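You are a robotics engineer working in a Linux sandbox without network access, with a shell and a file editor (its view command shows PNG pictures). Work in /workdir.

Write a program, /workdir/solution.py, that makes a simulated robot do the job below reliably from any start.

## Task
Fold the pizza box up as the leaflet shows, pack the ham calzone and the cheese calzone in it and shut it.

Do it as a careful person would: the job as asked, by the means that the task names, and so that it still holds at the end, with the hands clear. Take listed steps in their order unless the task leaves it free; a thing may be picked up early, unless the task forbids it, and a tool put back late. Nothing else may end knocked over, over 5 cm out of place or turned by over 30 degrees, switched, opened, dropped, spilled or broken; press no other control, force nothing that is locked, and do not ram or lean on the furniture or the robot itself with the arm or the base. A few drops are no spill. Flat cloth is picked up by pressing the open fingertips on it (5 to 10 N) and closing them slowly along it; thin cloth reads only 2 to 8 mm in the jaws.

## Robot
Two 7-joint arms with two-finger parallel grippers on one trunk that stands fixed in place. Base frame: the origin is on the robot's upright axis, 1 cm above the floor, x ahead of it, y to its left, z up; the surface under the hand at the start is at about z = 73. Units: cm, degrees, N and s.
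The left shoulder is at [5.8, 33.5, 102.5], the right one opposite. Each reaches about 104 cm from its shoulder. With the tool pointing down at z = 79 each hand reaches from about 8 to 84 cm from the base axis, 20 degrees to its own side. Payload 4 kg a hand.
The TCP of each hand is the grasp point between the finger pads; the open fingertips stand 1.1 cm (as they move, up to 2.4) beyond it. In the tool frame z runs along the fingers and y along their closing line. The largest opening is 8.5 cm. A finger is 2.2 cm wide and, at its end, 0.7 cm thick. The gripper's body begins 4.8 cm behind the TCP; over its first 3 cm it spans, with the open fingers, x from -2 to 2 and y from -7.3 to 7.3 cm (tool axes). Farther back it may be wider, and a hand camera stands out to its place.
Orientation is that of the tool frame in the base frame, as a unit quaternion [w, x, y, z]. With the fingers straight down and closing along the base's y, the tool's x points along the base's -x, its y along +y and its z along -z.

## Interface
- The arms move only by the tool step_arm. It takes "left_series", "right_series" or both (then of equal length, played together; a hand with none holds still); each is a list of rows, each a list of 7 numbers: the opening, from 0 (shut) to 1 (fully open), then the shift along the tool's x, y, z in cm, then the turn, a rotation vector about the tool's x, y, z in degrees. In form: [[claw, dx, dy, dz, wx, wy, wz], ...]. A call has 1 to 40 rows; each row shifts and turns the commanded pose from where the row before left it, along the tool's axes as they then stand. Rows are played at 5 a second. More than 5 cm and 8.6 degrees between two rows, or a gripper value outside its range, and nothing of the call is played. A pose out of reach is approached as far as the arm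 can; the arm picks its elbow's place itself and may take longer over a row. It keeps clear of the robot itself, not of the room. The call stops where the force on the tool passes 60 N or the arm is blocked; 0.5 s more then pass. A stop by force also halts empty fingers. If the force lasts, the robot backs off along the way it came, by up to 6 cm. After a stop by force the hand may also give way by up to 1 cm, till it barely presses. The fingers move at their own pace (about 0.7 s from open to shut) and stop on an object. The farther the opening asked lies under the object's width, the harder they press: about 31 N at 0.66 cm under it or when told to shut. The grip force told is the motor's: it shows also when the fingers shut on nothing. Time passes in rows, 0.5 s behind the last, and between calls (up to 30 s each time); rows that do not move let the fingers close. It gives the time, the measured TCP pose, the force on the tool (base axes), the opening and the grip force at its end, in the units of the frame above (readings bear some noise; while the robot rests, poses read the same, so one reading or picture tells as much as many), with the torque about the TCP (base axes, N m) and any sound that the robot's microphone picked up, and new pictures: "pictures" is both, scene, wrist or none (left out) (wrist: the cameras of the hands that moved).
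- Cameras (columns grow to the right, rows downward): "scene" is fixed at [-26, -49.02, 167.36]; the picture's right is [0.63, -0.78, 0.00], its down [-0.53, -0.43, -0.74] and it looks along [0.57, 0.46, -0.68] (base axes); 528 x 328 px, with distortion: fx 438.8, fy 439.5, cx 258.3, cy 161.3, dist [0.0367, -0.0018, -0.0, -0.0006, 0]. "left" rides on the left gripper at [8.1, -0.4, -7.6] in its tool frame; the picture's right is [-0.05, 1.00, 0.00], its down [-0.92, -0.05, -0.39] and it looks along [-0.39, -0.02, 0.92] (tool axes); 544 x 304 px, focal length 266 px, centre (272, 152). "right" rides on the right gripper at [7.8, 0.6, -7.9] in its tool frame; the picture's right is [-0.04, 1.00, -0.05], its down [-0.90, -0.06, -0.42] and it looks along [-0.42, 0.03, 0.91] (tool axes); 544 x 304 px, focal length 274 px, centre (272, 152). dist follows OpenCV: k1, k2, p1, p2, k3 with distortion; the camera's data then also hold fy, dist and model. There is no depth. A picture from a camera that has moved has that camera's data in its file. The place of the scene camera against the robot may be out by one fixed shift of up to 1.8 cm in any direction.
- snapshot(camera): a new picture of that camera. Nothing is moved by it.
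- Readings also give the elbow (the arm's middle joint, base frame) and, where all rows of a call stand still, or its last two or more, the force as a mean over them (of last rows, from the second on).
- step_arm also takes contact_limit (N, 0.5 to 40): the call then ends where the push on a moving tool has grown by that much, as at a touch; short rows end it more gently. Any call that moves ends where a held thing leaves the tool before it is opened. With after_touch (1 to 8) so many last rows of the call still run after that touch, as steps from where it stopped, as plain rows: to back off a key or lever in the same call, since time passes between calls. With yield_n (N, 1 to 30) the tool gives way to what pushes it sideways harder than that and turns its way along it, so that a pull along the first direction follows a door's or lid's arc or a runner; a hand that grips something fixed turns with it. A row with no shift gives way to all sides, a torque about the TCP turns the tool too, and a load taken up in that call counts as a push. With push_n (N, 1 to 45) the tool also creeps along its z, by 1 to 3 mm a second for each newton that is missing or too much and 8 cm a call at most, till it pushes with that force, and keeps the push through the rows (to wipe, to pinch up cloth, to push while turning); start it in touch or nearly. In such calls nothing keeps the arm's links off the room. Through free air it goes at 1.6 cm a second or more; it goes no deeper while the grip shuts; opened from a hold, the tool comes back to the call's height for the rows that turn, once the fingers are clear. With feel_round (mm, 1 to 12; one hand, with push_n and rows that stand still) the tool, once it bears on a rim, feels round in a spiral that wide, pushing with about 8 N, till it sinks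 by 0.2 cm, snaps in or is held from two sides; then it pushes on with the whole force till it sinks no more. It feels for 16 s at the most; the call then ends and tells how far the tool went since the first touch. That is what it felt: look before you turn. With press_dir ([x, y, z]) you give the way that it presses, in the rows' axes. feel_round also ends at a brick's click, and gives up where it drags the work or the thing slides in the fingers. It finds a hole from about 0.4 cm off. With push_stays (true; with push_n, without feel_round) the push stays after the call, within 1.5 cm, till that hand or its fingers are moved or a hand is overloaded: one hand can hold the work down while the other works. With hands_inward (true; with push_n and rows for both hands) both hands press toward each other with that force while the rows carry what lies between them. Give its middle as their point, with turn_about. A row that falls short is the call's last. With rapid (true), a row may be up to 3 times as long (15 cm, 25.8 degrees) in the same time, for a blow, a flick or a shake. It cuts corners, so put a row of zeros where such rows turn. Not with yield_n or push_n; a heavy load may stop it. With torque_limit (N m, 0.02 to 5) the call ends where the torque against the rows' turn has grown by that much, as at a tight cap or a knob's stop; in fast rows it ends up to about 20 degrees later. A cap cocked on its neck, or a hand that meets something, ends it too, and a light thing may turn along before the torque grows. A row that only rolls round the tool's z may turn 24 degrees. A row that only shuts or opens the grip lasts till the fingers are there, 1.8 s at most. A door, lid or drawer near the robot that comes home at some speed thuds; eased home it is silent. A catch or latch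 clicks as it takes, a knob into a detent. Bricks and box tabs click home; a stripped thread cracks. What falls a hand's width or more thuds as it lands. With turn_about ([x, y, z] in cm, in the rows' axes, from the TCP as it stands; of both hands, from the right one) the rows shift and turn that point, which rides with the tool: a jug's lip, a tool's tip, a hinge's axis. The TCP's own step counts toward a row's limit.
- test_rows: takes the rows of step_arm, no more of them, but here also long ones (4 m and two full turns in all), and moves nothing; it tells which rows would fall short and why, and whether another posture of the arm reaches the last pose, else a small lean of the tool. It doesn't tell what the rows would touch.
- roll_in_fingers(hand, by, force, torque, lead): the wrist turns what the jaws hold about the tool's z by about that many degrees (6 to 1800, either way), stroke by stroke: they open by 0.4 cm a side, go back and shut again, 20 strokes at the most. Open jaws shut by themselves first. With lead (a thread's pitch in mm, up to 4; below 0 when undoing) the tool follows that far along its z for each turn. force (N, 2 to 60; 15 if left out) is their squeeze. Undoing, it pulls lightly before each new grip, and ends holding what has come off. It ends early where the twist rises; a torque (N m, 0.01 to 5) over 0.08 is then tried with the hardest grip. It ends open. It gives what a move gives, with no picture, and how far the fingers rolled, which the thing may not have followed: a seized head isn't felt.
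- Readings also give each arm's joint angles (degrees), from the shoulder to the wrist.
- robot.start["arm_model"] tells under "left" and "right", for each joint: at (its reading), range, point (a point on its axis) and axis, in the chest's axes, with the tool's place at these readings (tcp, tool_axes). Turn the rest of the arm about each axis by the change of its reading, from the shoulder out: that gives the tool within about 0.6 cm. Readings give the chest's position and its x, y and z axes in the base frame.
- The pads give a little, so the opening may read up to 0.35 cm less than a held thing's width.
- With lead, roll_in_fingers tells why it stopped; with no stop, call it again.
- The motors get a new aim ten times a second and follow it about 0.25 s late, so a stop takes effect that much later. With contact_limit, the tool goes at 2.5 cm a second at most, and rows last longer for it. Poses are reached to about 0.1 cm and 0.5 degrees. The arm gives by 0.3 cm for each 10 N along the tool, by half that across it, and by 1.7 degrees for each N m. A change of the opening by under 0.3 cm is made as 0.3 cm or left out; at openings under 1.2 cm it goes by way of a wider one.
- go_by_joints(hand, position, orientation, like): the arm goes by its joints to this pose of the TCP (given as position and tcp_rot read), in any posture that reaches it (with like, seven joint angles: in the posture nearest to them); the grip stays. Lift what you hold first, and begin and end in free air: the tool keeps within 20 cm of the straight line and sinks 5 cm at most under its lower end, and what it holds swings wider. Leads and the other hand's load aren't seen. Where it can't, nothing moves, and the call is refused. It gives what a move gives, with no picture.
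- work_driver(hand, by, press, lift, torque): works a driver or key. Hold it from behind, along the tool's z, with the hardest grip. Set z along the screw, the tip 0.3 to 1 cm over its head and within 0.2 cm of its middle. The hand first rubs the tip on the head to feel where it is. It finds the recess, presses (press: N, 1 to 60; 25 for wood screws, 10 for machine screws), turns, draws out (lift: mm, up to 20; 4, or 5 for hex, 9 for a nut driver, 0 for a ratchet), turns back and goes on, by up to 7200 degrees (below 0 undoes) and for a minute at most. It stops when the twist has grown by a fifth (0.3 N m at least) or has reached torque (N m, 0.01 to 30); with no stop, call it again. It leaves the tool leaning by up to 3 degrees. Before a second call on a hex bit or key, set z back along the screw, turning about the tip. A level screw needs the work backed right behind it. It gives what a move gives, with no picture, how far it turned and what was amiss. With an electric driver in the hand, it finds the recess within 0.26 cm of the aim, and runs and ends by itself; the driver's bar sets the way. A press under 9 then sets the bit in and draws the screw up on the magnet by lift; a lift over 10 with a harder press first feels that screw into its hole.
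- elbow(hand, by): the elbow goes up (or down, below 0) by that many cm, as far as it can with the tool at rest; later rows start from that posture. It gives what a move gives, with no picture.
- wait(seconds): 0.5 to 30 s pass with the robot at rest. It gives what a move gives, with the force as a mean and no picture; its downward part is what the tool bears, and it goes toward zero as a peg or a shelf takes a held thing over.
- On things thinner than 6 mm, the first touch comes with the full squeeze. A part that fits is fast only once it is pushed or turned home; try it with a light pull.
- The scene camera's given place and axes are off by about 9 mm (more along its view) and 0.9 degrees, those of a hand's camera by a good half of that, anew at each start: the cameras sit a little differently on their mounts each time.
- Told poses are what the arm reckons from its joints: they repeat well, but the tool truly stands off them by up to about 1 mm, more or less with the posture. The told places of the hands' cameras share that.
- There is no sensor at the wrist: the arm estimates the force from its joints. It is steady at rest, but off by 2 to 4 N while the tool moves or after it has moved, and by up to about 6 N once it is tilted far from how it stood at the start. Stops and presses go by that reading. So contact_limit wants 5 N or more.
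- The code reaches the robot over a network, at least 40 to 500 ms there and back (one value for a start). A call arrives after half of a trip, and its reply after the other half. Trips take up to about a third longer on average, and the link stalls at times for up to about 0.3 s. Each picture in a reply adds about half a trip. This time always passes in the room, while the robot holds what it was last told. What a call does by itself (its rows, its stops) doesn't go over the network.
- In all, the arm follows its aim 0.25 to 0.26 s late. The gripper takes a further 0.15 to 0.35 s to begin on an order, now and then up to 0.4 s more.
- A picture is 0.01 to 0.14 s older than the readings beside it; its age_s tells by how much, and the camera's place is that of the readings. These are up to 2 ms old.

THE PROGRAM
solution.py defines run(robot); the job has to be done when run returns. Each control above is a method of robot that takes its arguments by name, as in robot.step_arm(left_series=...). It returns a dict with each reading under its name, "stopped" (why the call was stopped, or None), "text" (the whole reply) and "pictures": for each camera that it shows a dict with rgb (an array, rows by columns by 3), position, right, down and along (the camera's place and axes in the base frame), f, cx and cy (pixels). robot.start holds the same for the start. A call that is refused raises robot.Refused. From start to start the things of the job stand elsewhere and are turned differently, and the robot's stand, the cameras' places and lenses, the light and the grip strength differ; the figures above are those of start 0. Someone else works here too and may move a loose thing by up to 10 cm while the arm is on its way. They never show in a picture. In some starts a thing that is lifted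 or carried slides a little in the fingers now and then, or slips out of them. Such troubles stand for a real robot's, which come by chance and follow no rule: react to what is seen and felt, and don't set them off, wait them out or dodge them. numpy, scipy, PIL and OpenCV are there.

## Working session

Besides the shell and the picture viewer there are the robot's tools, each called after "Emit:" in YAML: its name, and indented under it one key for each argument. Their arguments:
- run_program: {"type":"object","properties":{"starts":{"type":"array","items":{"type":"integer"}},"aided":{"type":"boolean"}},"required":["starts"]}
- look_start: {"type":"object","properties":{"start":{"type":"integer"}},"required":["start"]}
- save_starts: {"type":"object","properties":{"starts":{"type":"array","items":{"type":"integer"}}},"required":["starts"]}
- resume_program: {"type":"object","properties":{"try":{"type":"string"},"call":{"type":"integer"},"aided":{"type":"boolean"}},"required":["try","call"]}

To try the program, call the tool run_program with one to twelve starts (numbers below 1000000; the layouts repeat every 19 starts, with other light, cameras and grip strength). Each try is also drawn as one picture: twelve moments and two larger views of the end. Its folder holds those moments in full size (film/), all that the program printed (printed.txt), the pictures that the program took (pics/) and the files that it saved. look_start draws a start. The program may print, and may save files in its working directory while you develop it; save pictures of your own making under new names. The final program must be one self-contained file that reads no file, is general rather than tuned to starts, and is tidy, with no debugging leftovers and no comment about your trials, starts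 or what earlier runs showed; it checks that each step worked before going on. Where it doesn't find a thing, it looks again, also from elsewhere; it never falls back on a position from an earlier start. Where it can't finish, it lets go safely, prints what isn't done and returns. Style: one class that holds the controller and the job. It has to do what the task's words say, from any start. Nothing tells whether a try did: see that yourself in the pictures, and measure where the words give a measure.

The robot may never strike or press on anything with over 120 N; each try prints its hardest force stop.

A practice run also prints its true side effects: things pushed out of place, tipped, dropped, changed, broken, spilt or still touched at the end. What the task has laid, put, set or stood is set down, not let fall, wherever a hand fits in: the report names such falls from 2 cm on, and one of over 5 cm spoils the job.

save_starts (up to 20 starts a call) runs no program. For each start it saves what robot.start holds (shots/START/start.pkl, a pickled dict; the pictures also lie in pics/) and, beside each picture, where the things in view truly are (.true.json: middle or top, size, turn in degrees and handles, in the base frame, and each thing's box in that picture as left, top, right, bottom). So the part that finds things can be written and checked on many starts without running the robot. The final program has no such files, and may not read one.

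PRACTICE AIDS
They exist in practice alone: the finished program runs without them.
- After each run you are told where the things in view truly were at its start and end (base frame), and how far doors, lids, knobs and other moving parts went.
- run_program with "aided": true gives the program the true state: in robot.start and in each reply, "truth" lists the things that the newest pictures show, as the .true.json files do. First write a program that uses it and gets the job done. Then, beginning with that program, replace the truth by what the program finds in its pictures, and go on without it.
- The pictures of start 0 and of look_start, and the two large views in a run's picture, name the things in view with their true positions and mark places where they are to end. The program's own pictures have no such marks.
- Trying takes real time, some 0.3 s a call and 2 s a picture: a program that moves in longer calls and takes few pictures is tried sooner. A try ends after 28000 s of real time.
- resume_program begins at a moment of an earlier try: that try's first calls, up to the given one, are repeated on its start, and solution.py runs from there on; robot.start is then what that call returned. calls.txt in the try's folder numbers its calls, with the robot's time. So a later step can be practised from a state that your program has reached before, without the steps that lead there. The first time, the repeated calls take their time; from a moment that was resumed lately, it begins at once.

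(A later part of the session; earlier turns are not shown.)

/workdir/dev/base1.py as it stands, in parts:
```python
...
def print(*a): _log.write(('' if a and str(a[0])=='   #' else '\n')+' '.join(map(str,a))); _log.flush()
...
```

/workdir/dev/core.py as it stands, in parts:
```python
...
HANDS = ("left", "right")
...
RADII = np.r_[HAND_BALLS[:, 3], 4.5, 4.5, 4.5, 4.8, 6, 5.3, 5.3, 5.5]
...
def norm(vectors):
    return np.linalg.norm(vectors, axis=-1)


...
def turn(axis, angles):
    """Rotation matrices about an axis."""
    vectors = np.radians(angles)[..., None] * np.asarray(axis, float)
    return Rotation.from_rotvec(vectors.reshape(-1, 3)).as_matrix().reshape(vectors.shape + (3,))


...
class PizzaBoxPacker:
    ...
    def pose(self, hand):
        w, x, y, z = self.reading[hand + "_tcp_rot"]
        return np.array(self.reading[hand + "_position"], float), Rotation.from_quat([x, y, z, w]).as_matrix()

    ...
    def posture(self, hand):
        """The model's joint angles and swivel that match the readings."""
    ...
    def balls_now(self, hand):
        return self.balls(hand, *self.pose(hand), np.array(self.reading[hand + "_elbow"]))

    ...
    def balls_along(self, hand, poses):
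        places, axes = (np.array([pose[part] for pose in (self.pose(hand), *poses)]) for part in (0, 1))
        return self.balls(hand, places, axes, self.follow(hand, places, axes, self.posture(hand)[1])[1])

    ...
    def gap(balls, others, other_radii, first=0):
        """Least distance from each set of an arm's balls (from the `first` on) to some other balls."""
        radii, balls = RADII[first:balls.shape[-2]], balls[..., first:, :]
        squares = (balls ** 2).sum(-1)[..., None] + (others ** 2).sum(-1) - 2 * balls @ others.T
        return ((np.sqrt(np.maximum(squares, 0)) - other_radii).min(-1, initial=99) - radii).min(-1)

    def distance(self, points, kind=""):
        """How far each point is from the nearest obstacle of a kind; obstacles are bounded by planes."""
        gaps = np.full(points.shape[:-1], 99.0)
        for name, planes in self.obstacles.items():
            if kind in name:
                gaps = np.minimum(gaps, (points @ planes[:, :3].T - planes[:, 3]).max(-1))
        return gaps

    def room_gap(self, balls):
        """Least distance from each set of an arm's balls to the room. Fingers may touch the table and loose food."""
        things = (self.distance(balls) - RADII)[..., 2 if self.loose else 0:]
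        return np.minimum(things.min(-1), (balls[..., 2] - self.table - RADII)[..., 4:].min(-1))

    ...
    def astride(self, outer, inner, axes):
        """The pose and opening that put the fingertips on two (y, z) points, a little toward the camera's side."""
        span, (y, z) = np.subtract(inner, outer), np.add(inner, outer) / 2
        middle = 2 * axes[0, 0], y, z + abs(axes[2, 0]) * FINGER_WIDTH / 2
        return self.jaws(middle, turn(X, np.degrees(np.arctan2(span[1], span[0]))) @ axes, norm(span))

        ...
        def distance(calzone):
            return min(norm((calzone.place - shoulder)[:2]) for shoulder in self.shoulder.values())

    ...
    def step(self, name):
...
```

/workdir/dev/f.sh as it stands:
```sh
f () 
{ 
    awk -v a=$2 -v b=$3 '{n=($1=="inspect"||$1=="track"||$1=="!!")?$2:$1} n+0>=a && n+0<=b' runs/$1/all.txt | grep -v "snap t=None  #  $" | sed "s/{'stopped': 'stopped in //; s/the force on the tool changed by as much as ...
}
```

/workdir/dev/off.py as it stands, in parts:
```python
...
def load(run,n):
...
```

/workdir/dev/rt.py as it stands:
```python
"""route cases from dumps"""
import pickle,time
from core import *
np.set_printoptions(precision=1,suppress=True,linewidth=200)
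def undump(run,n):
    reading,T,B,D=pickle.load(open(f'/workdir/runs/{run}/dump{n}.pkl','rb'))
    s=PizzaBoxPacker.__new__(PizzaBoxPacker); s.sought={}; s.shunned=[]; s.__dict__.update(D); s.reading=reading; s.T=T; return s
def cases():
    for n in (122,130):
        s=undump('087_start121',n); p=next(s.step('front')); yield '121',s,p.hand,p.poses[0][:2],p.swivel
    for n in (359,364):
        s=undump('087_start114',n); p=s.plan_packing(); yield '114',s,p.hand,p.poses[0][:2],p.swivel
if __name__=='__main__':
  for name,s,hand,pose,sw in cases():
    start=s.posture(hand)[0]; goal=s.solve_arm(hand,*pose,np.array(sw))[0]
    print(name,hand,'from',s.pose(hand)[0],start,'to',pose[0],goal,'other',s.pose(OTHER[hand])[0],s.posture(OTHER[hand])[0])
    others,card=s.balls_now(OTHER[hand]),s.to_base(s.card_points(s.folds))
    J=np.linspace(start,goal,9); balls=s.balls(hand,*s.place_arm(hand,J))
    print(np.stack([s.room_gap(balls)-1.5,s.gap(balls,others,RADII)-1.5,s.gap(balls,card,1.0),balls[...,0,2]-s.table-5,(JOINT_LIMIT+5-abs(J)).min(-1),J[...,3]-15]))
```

```bash
cd /workdir && . dev/f.sh; f 088_start124 400 416 140; echo; f 088_start140 293 338 190
```

```text
400 step l[-2.9 0.9 12.3] F[-1 0 0] w5.49 g0 # 
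401 step l[-2.9 1.1 11.9] F[-1 0 0] # 
402 go_b l[2. 5.2 31.8] F[-1 0 0] # 
 inspect 403 0.79 err[-0.1 0.2 -0.3] 
403 shut_lid l c4.9 lean 1 
404 go_b l[-2. 14.5 21.2] F[0 0 1] # 
 track 405 0.85 moved[0. -0.2 -0.] err[-0.1 0.3 -0.3]
406 step l[-2. 14.5 21.9] F[0 -1 1] w6.99 g0 # 
!! 406 the left arm has no room for its move < perform perform shut_lid stroke glide
407 step l[-2. 14.4 21.2] F[0 -1 1] # 
408 go_b l[2.2 0.2 28.4] F[0 0 1] # 
410 go_b l[2.6 9.9 31.7] F[-1 0 0] # 
 inspect 411 0.81 err[-0.1 0.1 -0.2] LID=25/22
411 shut_lid l c4.6 lean 1 
412 go_b l[-2. 15.1 20.9] F[1 0 1] # 
 track 413 0.81 moved[-0. -0.2 -0.] err[-0.1 0.3 -0.2]
414 step l[-2. 15. 21.7] F[0 0 1] w7.05 g0 # 
!! 414 the left arm has no room for its move < perform perform shut_lid stroke glide
415 step l[-2. 15. 21.] F[0 0 1] # 
416 go_b l[2.1 0.1 28.4] F[-1 0 1] # 

293 step r[-7.3 21. 8.] F[1 0 0] w2.47 g0 # 
294 step r[-7.3 18.6 1.4] F[1 1 -1] w2.47 g0 # 
295 step r[-7.3 18.7 1.4] F[-1 2 0] w0.3 g22 # LW=90 
296 step r[-7.2 13.2 9.8] F[-1 2 -7] w0.3 g22 # LBE=87 RBE=87 LID=-7 
297 step r[-7.2 16.6 6.5] F[-2 -3 2] w0.3 g22 # LBE=85 RBE=85 LID=12 
298 step r[-7.2 16.9 6.3] F[1 0 0] w2.47 g0 # LID=0 
299 step r[-7.2 16.1 13.1] F[2 0 0] w2.47 g0 # BW=21 
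300 step l[2.5 -2. 1.4] F[-2 0 -1] # 
301 step r[-7.2 16.1 13.1] F[2 0 -1] # 
302 step l[2.6 -2. 8.] F[-1 0 -2] # 
303 go_b l[18.6 -5. 11.6] F[-2 -1 1] # 
304 go_b r[-0.5 14.1 26.9] F[2 0 0] # 
 inspect 305 0.84 err[-0.1 0. -0.5] 
305 raise_back r c5.5 lean 0 38
306 go_b l[2. -7.4 13.3] F[-3 4 1] # 
 track 307 0.97 moved[0.2 -0.1 0.2] err[-0.2 -0.1 -0.4]
308 step l[2.1 -7.4 6.1] F[-2 3 2] # 
309 step l[2.2 -7.6 4.6] F[-3 -2 29] # 
310 step l[2.3 -8. 4.4] F[-3 -4 35] # 
311 step l[2.3 -8.3 4.1] F[-4 -4 34] # 
312 step l[2.6 -7.2 0.8] F[-3 4 -5] # piz[47.5 14.5 73.5 93. 2.] 
313 step l[2.5 -7.4 0.7] F[-2 5 39] # piz[47.5 14.5 73.2 93. 0.] 
314 go_b r[0.2 29.4 14.4] F[1 0 1] # 
 track 316 0.83 moved[0. 0. 0.] err[-0.3 -1.9 -2.4]
!! 316 the box is not where it was < perform perform track_box track_box
317 step l[2.5 -6.4 1.4] F[-3 2 0] # piz[47. 14.4 73.2 94. 0.] 
318 step l[2.5 -6.3 7.9] F[-3 4 -1] # 
319 go_b r[-0.6 14.2 26.6] F[1 -2 0] # 
 inspect 320 0.82 err[-0. -0.7 -0.5] 
321 go_b r[-0.5 13.8 27.4] F[0 -1 0] # 
 inspect 322 0.85 err[-0. -0. -0.2] 
323 go_b r[-18.9 13.4 23.2] F[1 0 -1] # 
325 go_b r[-19. 12.6 29.3] F[1 0 0] # 
326 slide_box [44.5 15.9 43.9] l c1.0 lean 0 
327 go_b l[7.8 -0.1 8.2] F[0 0 0] # 
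 track 328 0.94 moved[0. 0.1 0.] err[0.1 -0.1 -0.1]
329 step l[7.6 -0. 8.2] F[0 0 0] w2.47 g0 # 
330 step l[7.9 -0. 1.2] F[0 -1 1] w2.47 g0 # 
331 step l[7.8 -0. 1.2] F[0 -1 1] w0.27 g22 # piz[46.9 14.8 73.2 94. 0.] 
332 step l[6.5 -3.5 1.2] F[0 0 0] w0.27 g22 # piz[44.5 16.1 73.2 44. 0.] 
333 step l[7.8 -0. 1.2] F[0 0 0] w2.47 g0 # 
334 step l[7.7 -0.1 12.] F[1 -2 0] w2.47 g0 # 
335 step l[7.7 -0.1 12.] F[1 -1 -1] # 
336 go_b l[7.7 -0. 17.1] F[0 -2 -1] # 
337 go_b l[11.3 15.5 26.3] F[0 -2 0] # {'stopped': 'stopped (left hand): the arm was blocked; the commanded pose is now the measured one', 'the left upper arm leant on something, up to 19 N'
 inspect 337 0.94 err[-0.2 -0.1 0.] LID=15/-0
!! 337 the left arm was stopped on its way < make_reachable inspect inspect look make_way stand_aside <genexpr> try_travel swing
338 go_b l[11.4 16.3 27.3] F[1 -2 -1] # {'stopped': 'stopped (left hand): the arm was blocked (upper arm on something outside); the commanded p', 'the left upper arm leant on something, up t
 inspect 338 0.94 err[-0.2 -0.1 0.] LID=15/-0
```

```bash
cd /workdir && grep -hE "^33[678] " runs/088_start140/all.txt | cut -c1-420; cat > /tmp/d.py <<'EOF'
from rt import *
s=undump('088_start140',337)
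for h in HANDS: print(h,s.pose(h)[0],s.reading[h+'_elbow'],s.reading[h+'_joint angles'],s.posture(h)[1])
np.set_printoptions(precision=2)
for k,v in s.obstacles.items(): print(k,v[:2].ravel())
B=s.balls_now('left'); print((s.distance(B,'wall')-RADII)[-10:]); print(B[-5:]); print(s.gap(B,s.balls_now('right'),RADII))
s=undump('088_start124',406); g=s.step('shut'); p=next(g); L=g.gi_frame.f_locals; h='left'; ax=turn(Z,-s.box[2])@s.pose(h)[1]
B=s.balls_along(h,[s.astride(*t,p.tag) for t in L['lead']]); print(p.hand,p.cost,p.swivel,s.posture(h)[1]); print(s.gap(B,s.balls_now('right'),RADII),s.room_gap(B)); print(s.gap(p.balls,s.balls_now('right'),RADII),s.room_gap(p.balls))
EOF
dev/py /tmp/d.py
```

```text
336 go_b t=1042.6 l[ 7.7 -0.  17.1] F[ 0 -2 -1] gaps 14.8/14.8/15.1 14.8/14.8/15.1 #  
337 go_b t=1046.8 l[11.3 15.5 26.3] F[ 0 -2  0] gaps 15.4/15.4/30.8 15.4/15.4/31.8 #  {'stopped': 'stopped (left hand): the arm was blocked; the commanded pose is now the measured one', 'the left upper arm leant on something, up to 19 N': '', 'stops so far': '1', 'stopped (left hand)': 'the arm was blocked; the commanded pose is now the measured one'}
338 go_b t=1048.5 l[11.4 16.3 27.3] F[ 1 -2 -1] gaps 27.7/27.7/30.7 30.6/30.6/31.8 #  {'stopped': 'stopped (left hand): the arm was blocked (upper arm on something outside); the commanded p', 'the left upper arm leant on something, up to 44 N': '', 'hardest press of base, trunk or arm so far': '39 N', 'stops so far': '2', 'stopped (left hand)': 'the arm was blocked (upper arm on something outside); the commanded pose
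left [ 42.   35.2 101.8] [14.8, 45.41, 141.7] [-51.4, 21.8, -59.6, 97.0, 13.0, 75.0, 36.8] 24.0
right [ 35.3  -5.  104.6] [12.91, -25.0, 143.2] [52.3, 14.6, -0.4, 90.8, 12.5, 76.5, -85.8] -1.0
wall [ -0.04  -1.    -0.   -54.42]
stove [  0.04   1.    -0.   -12.83  -1.     0.04   0.   -17.61]
pots [  0.04   1.    -0.   -15.83  -1.     0.04   0.   -45.61]
leaflet [ -0.96   0.11   0.26 -40.87   0.     0.     1.   100.11]
food 0 [  0.     1.     0.    48.84  -1.     0.     0.   -31.18]
food 1 on the board [  0.     1.     0.     0.84  -1.     0.     0.   -26.78]
[10.02  9.    8.55  7.39  6.22  4.76  2.4   5.66  8.22 10.57]
[[ 20.64  43.99 139.87]
 [ 14.8   45.41 141.7 ]
 [ 13.04  42.93 133.86]
 [ 11.29  40.45 126.01]
 [  9.53  37.96 118.17]]
27.72192661311404
left 4.391694741919198 0 2.0
[10.88 10.77 10.59 12.04 13.34 14.67 15.89 17.04 18.19 19.24 20.23 21.14 21.51 21.8  22.05 22.25] [ 2.06  2.04 -2.04  0.46  2.59  4.8   6.86  8.76 10.64 12.47 13.71 12.81 12.   11.11 10.15  9.13]
[10.44 21.71 17.2  28.43 19.84] [2.04 9.13 9.15 7.64 7.37]
```

View /workdir/runs/088_start140/film.png

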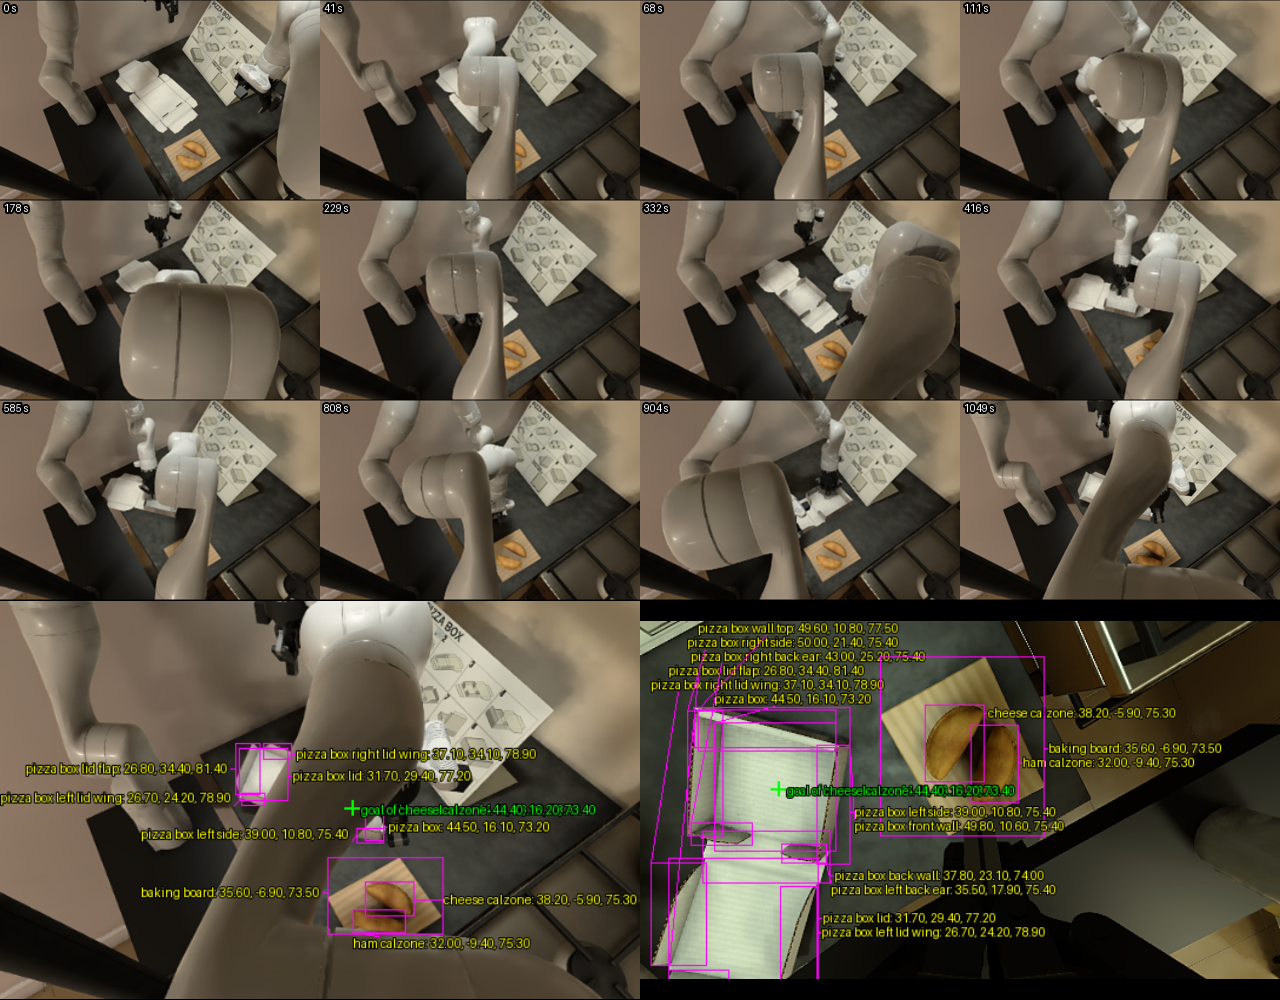

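```bash
cd /workdir && cat > /tmp/d.py <<'EOF'
from rt import *
import glob,re,collections
W=collections.defaultdict(list); near=[]
for r in sorted(glob.glob('/workdir/runs/08[3-8]_*')):
    st=int(r.split('start')[1]); F=sorted(glob.glob(r+'/view*.pkl'),key=lambda f:int(f.split('view')[-1][:-4]))
    if len(F)<10: continue
    m=99
    for f in F[6:]:
        R,T,B,D=pickle.load(open(f,'rb')); w=D['obstacles']['wall'][0]; m=min(m,np.array(R['left_elbow'])@w[:3]-w[3])
    W[st%19].append(round(float((w[3]-15*w[0])/w[1]),1)); near.append((round(float(m),1),st))
print({k:W[k] for k in sorted(W)}); print(sorted(near)[:8])
for n in (251,261):
    s=undump('088_start121',n); A,B=s.balls_now('left'),s.balls_now('right'); G=norm(A[:,None]-B)-RADII[:,None]-RADII; print(n,np.unravel_index(G.argmin(),G.shape),G.min(),G[20].min(),G[:,20].min())
for r in sorted(glob.glob('/workdir/runs/08[78]_*')):
    L=open(r+'/all.txt').read().split('\n')
    for i,l in enumerate(L):
        if ' raise_back ' in l and '!!' not in l:
            out=[]; seen=False
            for m in L[i+1:i+14]:
                if ' step ' in m:
                    v=re.findall(r'\[([^\]]*)\]',m); p=[float(x) for x in v[0].split()]; F=v[1].split(); out.append(f'{p[1]},{p[2]}|{F[1]},{F[2]}'); seen=True
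                elif seen: break
            print(r[-3:],' '.join(l.split()[2:]),' '.join(out))
EOF
dev/py /tmp/d.py
```

```text
{0: [48.8, 48.6, 49.6, 49.6], 1: [58.3, 57.7, 58.8], 2: [57.9, 57.8], 3: [57.1, 57.7, 57.1, 56.8], 4: [51.5, 52.0], 5: [56.2, 57.1, 56.4], 6: [49.6, 49.6, 49.6], 7: [52.6, 53.9, 53.5, 54.0, 54.0, 53.8], 8: [49.5, 49.9, 49.4], 9: [50.4, 50.7], 10: [50.9, 51.1, 51.0, 51.0, 50.7], 11: [58.0, 57.2, 57.6], 12: [56.3, 56.2, 56.3], 13: [50.5, 50.7, 50.9], 14: [60.7, 61.1], 15: [53.4, 53.0, 53.9, 53.0], 16: [49.9, 50.2], 17: [52.9, 52.8, 53.5, 53.2], 18: [52.2, 52.0]}
[(6.3, 63), (7.1, 82), (7.6, 83), (7.6, 149), (7.7, 65), (7.7, 103), (8.1, 73), (8.3, 139)]
251 (np.int64(5), np.int64(0)) 8.985129908580767 28.48934256304042 34.59035343756868
261 (np.int64(23), np.int64(14)) 7.241946202738517 25.891402054055963 34.45628313952293
112 l c3.3 lean 0 38 -6.4,6.0|1,0 -6.4,4.8|1,28 -6.4,4.8|1,38
114 l c2.1 lean 0 26 -6.7,5.9|1,0 -6.7,5.0|0,38
115 l c4.6 lean 0 38 -6.4,6.1|-1,1 -6.5,5.1|-2,29 -6.5,5.1|-2,37
116 l c4.0 lean 0 26 -6.5,5.9|1,4 -6.6,5.0|0,33 -6.6,5.0|1,38
117 l c2.1 lean 0 26 -6.5,5.8|0,0 -6.5,5.0|-2,34 -6.5,5.0|-1,38
118 l c4.0 lean 0 38 -6.5,5.9|-4,-2 -6.5,4.8|-5,30 -6.5,4.8|-5,39
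122 l c3.5 lean 0 38 -7.0,5.8|0,0 -7.0,4.7|-1,30 -7.0,4.7|0,37
124 l c3.2 lean 0 38 -6.2,6.0|2,1 -6.4,4.8|2,35
128 l c3.9 lean 14 26 -6.7,5.9|1,0 -6.8,5.1|-3,28 -6.8,5.1|-1,34
129 l c2.1 lean 0 26 -6.6,5.9|-1,0 -6.6,5.0|-1,31 -6.6,5.0|-1,38
131 l c4.9 lean 0 38 -6.5,5.8|2,0 -6.5,4.8|1,30 -6.5,4.8|1,38
114 l c5.9 lean 28 26 -6.6,5.9|-1,1 -6.6,5.0|0,34 -6.6,5.0|-1,37
121 l c2.4 lean 0 38 -6.2,5.9|-3,1 -6.4,4.8|-3,38
124 l c4.5 lean 28 38 -6.1,6.0|0,0 -6.1,5.1|2,37
138 l c2.5 lean 0 38 -6.8,5.8|-1,2 -6.8,4.7|-2,31 -6.9,4.7|-1,39
139 r c4.1 lean 0 38 -7.5,6.1|2,2 -7.5,4.9|1,31 -7.2,2.7|-2,4 -6.5,0.7|5,31 -6.5,0.7|5,38
139 r c2.6 lean 0 38 -7.2,6.1|1,1 -7.3,5.1|1,34
140 r c5.5 lean 0 38 -7.4,6.1|3,2 -7.6,4.6|-2,29 -8.0,4.4|-4,35 -8.3,4.1|-4,34 -7.2,0.8|4,-5 -7.4,0.7|5,39
143 l c2.9 lean 0 26 -6.6,5.8|-1,0 -6.7,5.0|-1,37
144 l c4.4 lean 14 26 -6.5,5.8|-1,-1 -6.5,5.0|-2,28 -6.5,5.0|-3,35
145 l c3.5 lean 0 26 -6.4,5.8|-2,0 -6.5,5.0|0,36
146 r c5.4 lean 14 38 -6.8,6.1|1,0 -6.7,5.1|3,31 -6.6,5.1|2,37
149 l c2.7 lean 0 26 -6.5,5.9|1,-1 -6.6,5.0|-1,38
151 l c5.2 lean 0 38 -6.7,6.0|1,-2 -6.7,4.9|1,26 -6.7,4.9|1,33
```

```bash
cd /workdir && grep -l "leant" runs/0[6-8]*/all.txt | head; grep -h "leant" runs/0[6-8]*/all.txt | cut -c1-60,130-260 | head -5; . dev/f.sh; f 088_start121 246 263 130; grep -n -B1 -A1 REFUSED runs/088_start121/all.txt | cut -c1-330 | sed -n '2,3p'; grep -n -i -m2 "refus" runs/088_start121/calls.txt | cut -c1-400; f 088_start121 478 490 130
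```

```text
runs/085_start83/all.txt
runs/088_start121/all.txt
runs/088_start140/all.txt
277 go_b t=750.4 l[11.4 26.2 31.6] F[ 0 -1 -2] gaps 6.2/6.2/7 N': '', 'hardest press of base, trunk or arm so far': '57 N'}
278 go_b t=754.3 r[-3.7 12.1 22.6] F[1 0 0] gaps 33.6/9.8/9. N': '', 'hardest press of base, trunk or arm so far': '57 N'}
280 go_b t=758.8 r[-2.3 -2.8  8.6] F[-1  1  1] gaps 9.9/9.9/ 56 N': '', 'hardest press of base, trunk or arm so far': '57 N'}
282 step t=763.8 r[-2.3 -2.8  1.4] F[0 0 0]  #  {'the left u trunk or arm so far': '57 N'}
283 step t=765.6 r[-2.5 -3.   0.4] F[-2 -2 35]  #  {'the lefse, trunk or arm so far': '57 N'}
 track 246 0.92 moved[-0. 0.1 0.3] err[0. 0.1 -0.2]
247 step l[-1. 14.8 1.6] F[2 -2 0] # 
248 step l[-1.1 14.9 0.6] F[1 -1 36] # 
249 go_b r[-16.8 19.4 12.4] F[0 1 2] # 
250 go_b r[-14.5 26.5 8.3] F[-2 0 1] # 
251 step r[-1.6 30.6 8.3] F[-2 1 0] # {'right hand out of reach, approached as far as the arm can': 'row 7 (row 7: the arm would m
!! 251 the right arm falls short < perform perform take_places travel try_travel swing glide
252 step l[-1. 14.9 1.8] F[1 -1 -1] # 
253 step l[-1.1 15. 8.] F[0 -1 -3] # 
254 step l[16.6 23.1 31.6] F[-1 1 -2] # 
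255 go_b r[-5.6 23.5 22.5] F[-2 0 0] # 
 inspect 256 0.83 err[0.2 0.3 0.3] LW=91/92 RW=91/91 FL=0/0
256 raise_panel flap r c3.6 lean 28 14
257 go_b l[-0.9 15.1 8.5] F[1 1 -3] # 
 track 258 0.83 moved[0.1 -0.3 0.7] err[-0. 0. 0.9]
259 step l[-0.5 15.2 1.2] F[1 -1 -1] # 
260 step l[-0.6 15.3 0.2] F[-2 -1 38] # 
261 step r[0.9 30.8 9.7] F[0 1 -1] # {'right hand out of reach, approached as far as the arm can': 'row 15 (row 15: the arm would 
!! 261 the right arm falls short < perform perform take_places travel try_travel swing glide
262 step l[-0.6 15.4 1.3] F[1 0 -2] # 
263 step l[-0.5 15.3 8.] F[0 -1 0] # 
300:REFUSED go_by_joints gaps 15.6/7.8/7.8 22.8/7.8/7.8
301-251 step t=688.8 r[-1.6 30.6  8.3] F[-2  1  0]  #  {'right hand out of reach, approached as far as the arm can': 'row 7 (row 7: the arm would meet the other arm; short by 0.6 cm and 0.0 degrees)'}
478 go_b l[17.2 -6.4 22.5] F[1 -1 -1] # 
480 go_b l[-1.8 -18.3 21.6] F[-2 -1 0] # 
481 go_b r[8.6 1. 44.3] F[2 -3 -1] # 
482 go_b r[3.3 5.6 39.3] F[3 -3 -1] # 
484 go_b r[18.2 -6.2 23.1] F[0 -1 0] # 
!! 485 a calzone cannot be found < loose_calzones
486 go_b r[5.9 7.8 30.7] F[1 0 0] # 
 inspect 487 0.81 err[-0.2 -0. -0.1] 
487 shut_lid r c2.6 lean 14 
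488 go_b l[-18.2 -2.9 31.6] F[1 1 -1] # 
489 go_b r[-2.1 14.7 21.4] F[2 -1 1] # 
 track 490 0.78 moved[0.1 -0.1 -0.] err[-0.1 0.1 -0.1]
```

```bash
cd /workdir && for r in 085_start83 088_start121; do grep -h "leant" runs/$r/all.txt | sed 's/gaps[^#]*#//; s/hardest.*//' | cut -c1-150 | head -3;  grep -c leant runs/$r/all.txt; done; cat > /tmp/d.py <<'EOF'
from rt import *
import glob,re
rows=[]
for r in sorted(glob.glob('/workdir/runs/08[0-8]_*')):
    st=int(r.split('start')[1]); F=sorted(glob.glob(r+'/view*.pkl')+glob.glob(r+'/dump*.pkl'))
    lean={int(l.split()[0]) for l in open(r+'/all.txt') if 'leant' in l}; last=None
    for f in F:
        n=int(re.findall(r'\d+',f)[-1]); R,T,B,D=pickle.load(open(f,'rb'))
        if 'stove' not in D['obstacles']: continue
        w=D['obstacles']['wall'][0]; e=np.array(R['left_elbow']); m=e@w[:3]-w[3]
        if m<(13 if st%19==7 else 8.5) and (last is None or norm(e-last)>1): rows.append((round(m,1),st%19,st,n,bool(lean&{n-1,n,n+1}),str(e),str(np.array(R['left_joint angles'][:4])))); last=e
for r in sorted(rows): print(*r)
EOF
dev/py /tmp/d.py
```

```text
277 go_b t=750.4 l[11.4 26.2 31.6] F[ 0 -1 -2]   {'the left upper arm leant on something, up to 57 N': '', '
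278 go_b t=754.3 r[-3.7 12.1 22.6] F[1 0 0]   {'the left upper arm leant on something, up to 55 N': '', '
280 go_b t=758.8 r[-2.3 -2.8  8.6] F[-1  1  1]   {'the left upper arm leant on something, up to 56 N': '', '
6
215 go_b t=595.9 l[12.6 20.7  8.2] F[ 2  0 -1]   {'the left upper arm leant on something, up to 21 N': ''}
1
6.3 6 63 154 False [ 24.1  43.3 139. ] [-28.   30.1 -30.   81.3]
7.1 6 82 73 False [ 17.1  42.5 142. ] [-37.8  20.8 -36.   96.3]
7.6 7 83 279 True [ 23.1  45.9 138.7] [-34.9  31.2 -48.   69.7]
7.6 16 149 172 False [ 33.9  43.4 132.2] [-19.3  45.4 -21.   74.2]
7.7 8 65 150 False [ 31.1  41.7 135.1] [-17.9  39.4 -19.9  62.8]
7.7 8 103 326 False [ 17.3  42.2 142. ] [-36.6  20.8 -34.4  96.6]
8.1 8 103 72 False [ 31.1  41.5 135.2] [-17.5  39.3 -19.1  63. ]
8.1 16 73 71 False [ 24.4  42.1 139.2] [-24.7  29.5 -23.9  83.6]
8.3 6 139 153 False [ 14.7  41.3 142.8] [-40.3  17.1 -39.6  82.5]
8.3 8 103 309 False [ 22.6  41.5 140.2] [-25.1  26.7 -26.8  67.3]
8.4 7 140 337 True [ 14.8  45.4 141.7] [-51.4  21.8 -59.6  97. ]
8.4 8 103 273 False [ 14.7  41.5 142.8] [-41.1  17.3 -40.7  83. ]
8.7 7 102 146 False [ 28.6  44.4 136.1] [-25.5  37.3 -25.   92.5]
8.9 7 83 285 True [ 28.2  44.4 136.4] [-25.8  36.8 -26.  103.5]
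8.9 7 121 258 False [ 29.1  44.4 135.7] [-24.6  38.4 -51.2 117.1]
9.0 7 64 318 False [ 34.   43.1 132.2] [-18.8  45.4 -20.1  74.4]
9.0 7 102 268 False [ 17.4  44.4 141.4] [-42.7  23.  -36.9 121.6]
9.2 7 121 209 False [  7.2  45.1 142.8] [-79.   17.5 -88.4  79.7]
10.3 7 121 251 False [ 33.8  42.8 132.5] [-18.3  44.8 -23.  120.8]
10.4 7 64 399 False [ 22.7  42.  140.1] [-26.4  27.1 -28.8  70. ]
10.6 7 121 261 False [ 35.1  42.5 131.4] [-16.7  47.2 -40.2 120.4]
11.0 7 64 210 False [ 22.6  41.4 140.2] [-25.1  26.6 -26.   70.1]
11.4 7 64 244 False [ 24.5  40.9 139.4] [-21.3  29.  -29.5 109.3]
11.4 7 121 195 False [ 31.3  41.9 134.9] [-18.1  39.9 -19.8  64.8]
11.4 7 140 315 False [ 43.4  41.2 119.9] [-11.4  65.9 -19.9  68.3]
11.4 7 140 316 False [ 43.4  41.2 119.9] [-11.4  65.9 -19.9  68.3]
11.7 7 140 320 False [ 40.6  41.  125. ] [-12.1  57.9 -21.4  70.7]
11.9 7 121 171 False [ 33.4  41.3 133.3] [-15.7  43.  -11.1 121.2]
11.9 7 121 246 False [ 27.1  41.5 137.8] [-20.5  33.2 -25.6 118.3]
12.0 7 64 158 False [ 15.   40.6 142.9] [-36.8  16.8 -37.6  67.3]
12.0 7 121 11 False [ 22.7  41.6 140.1] [-25.5  26.9 -27.   70. ]
12.1 7 121 11 False [ 22.6  41.5 140.2] [-25.2  26.7 -26.5  70.2]
12.1 7 121 18 False [ 22.6  41.5 140.2] [-25.2  26.7 -26.5  70.2]
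12.2 7 83 195 False [ 14.9  41.7 142.7] [-41.1  17.7 -40.7  85.3]
12.2 7 102 233 False [ 24.4  41.  139.5] [-21.7  29.  -30.1 109.6]
12.2 7 140 199 False [ 15.   41.6 142.7] [-40.7  17.7 -40.5  85.1]
12.4 7 102 128 False [ 26.   40.8 138.7] [-19.5  31.1 -31.2 118.4]
12.5 7 102 132 False [ 32.8  40.5 134. ] [-14.3  41.8 -24.8 121.7]
12.6 7 102 295 False [ 42.6  40.2 122. ] [-10.4  62.4   0.7  66.9]
12.6 7 102 296 False [ 42.6  40.2 122. ] [-10.4  62.4   0.7  66.9]
12.7 7 121 233 False [ 32.6  40.5 134.2] [-14.7  41.2  -2.9 124.4]
12.8 7 102 300 False [ 41.2  40.  124.4] [-10.4  58.6   0.9  64.4]
13.0 7 140 305 False [ 29.6  40.2 136.6] [-15.6  36.2 -24.2  94. ]
```

```bash
cd /workdir && cat dev/feas3.py | cut -c1-200; echo ------; cat dev/feas4.py | cut -c1-200; . dev/f.sh; f 088_start121 470 478 130; f 088_start140 305 306 200
```

```text
"""dry run from the survey states of runs: feas3.py RUN..."""
from off import *
from feas2 import Dry
for r in sys.argv[1:]:
    f=min(glob.glob(f'/workdir/runs/{r}/state*.pkl'),key=lambda f:int(f.split('state')[-1][:-4]))
    s=Dry.__new__(Dry); s.__dict__.update(pickle.load(open(f,'rb')))
    s.reading=pickle.load(open(min(glob.glob(f'/workdir/runs/{r}/view*.pkl'),key=lambda f:int(f.split('view')[-1][:-4])),'rb'))[0]
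    i=int(r.split('start')[1]); s.o=f'{i} L{i%19} {s.box.round().astype(int)}'; t=time.time(); T=s.T
    try:
        for st in STAGES: s.fold(st); s.o+=' |'
        s.packed=[]; s.berths=list(BERTHS); s.loose=[SimpleNamespace(place=np.array([*T[k]['centre'][:2],s.table+1]),yaw=T[k]['yaw']) for k in ('ham calzone','cheese calzone')]
        s.o+=' PACK'
        for k in range(2):
            s.make_reachable(['pack'],['shut']); p=s.plan_packing(); s.perform((x for x in [p]),p)
            if k==0: s.loose=[c for c in s.loose if c is not p.calzone]; s.berths=[b for b in BERTHS if b[0]!=p.berth[0]]
        s.o+=' |'; s.make_reachable(['shut'],[]); s.perform(s.step('shut'))
    except RuntimeError as e: s.o+=str(e)
    print(s.o,f'{time.time()-t:.0f}s',flush=True)
------
"""shut plans from the last packed states"""
from off import *
from feas2 import Dry
import re,os
from multiprocessing import Pool
def one(r):
    log=open(f'/workdir/runs/{r}/log.txt').read()
    if ' pack ' not in log: return r
    n=int(re.search(r'inspect (\d+)',log[log.rindex(' pack '):])[1]); s=load(r,n); s.__class__=Dry; s.o=f'{r} {s.box.round().astype(int)} {next(s.shut_lid()).cost:.1f}'
    try: s.make_reachable(['shut'],[]); s.perform(s.step('shut'))
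    except RuntimeError as e: s.o+=str(e)
    return s.o
if __name__=='__main__':
    print('\n'.join(Pool(2).map(one,sorted(os.path.basename(d) for a in sys.argv[1:] for d in glob.glob(f'/workdir/runs/{a}*')))))
470 go_b r[24.1 -9.5 31.6] F[1 -2 1] # 
471 go_b l[0.9 3. 30.7] F[2 1 -2] # 
 inspect 472 0.69 err[-0.1 -0. -0.] 
473 go_b r[39.9 -8.8 31.6] F[0 -3 1] # 
474 go_b l[17.5 -6.5 22.4] F[3 0 -1] # 
476 go_b l[-2.9 8.3 39.7] F[0 -1 -2] # 
478 go_b l[17.2 -6.4 22.5] F[1 -1 -1] # 
 inspect 305 0.84 err[-0.1 0. -0.5] 
305 raise_back r c5.5 lean 0 38
306 go_b l[2. -7.4 13.3] F[-3 4 1] # 
```

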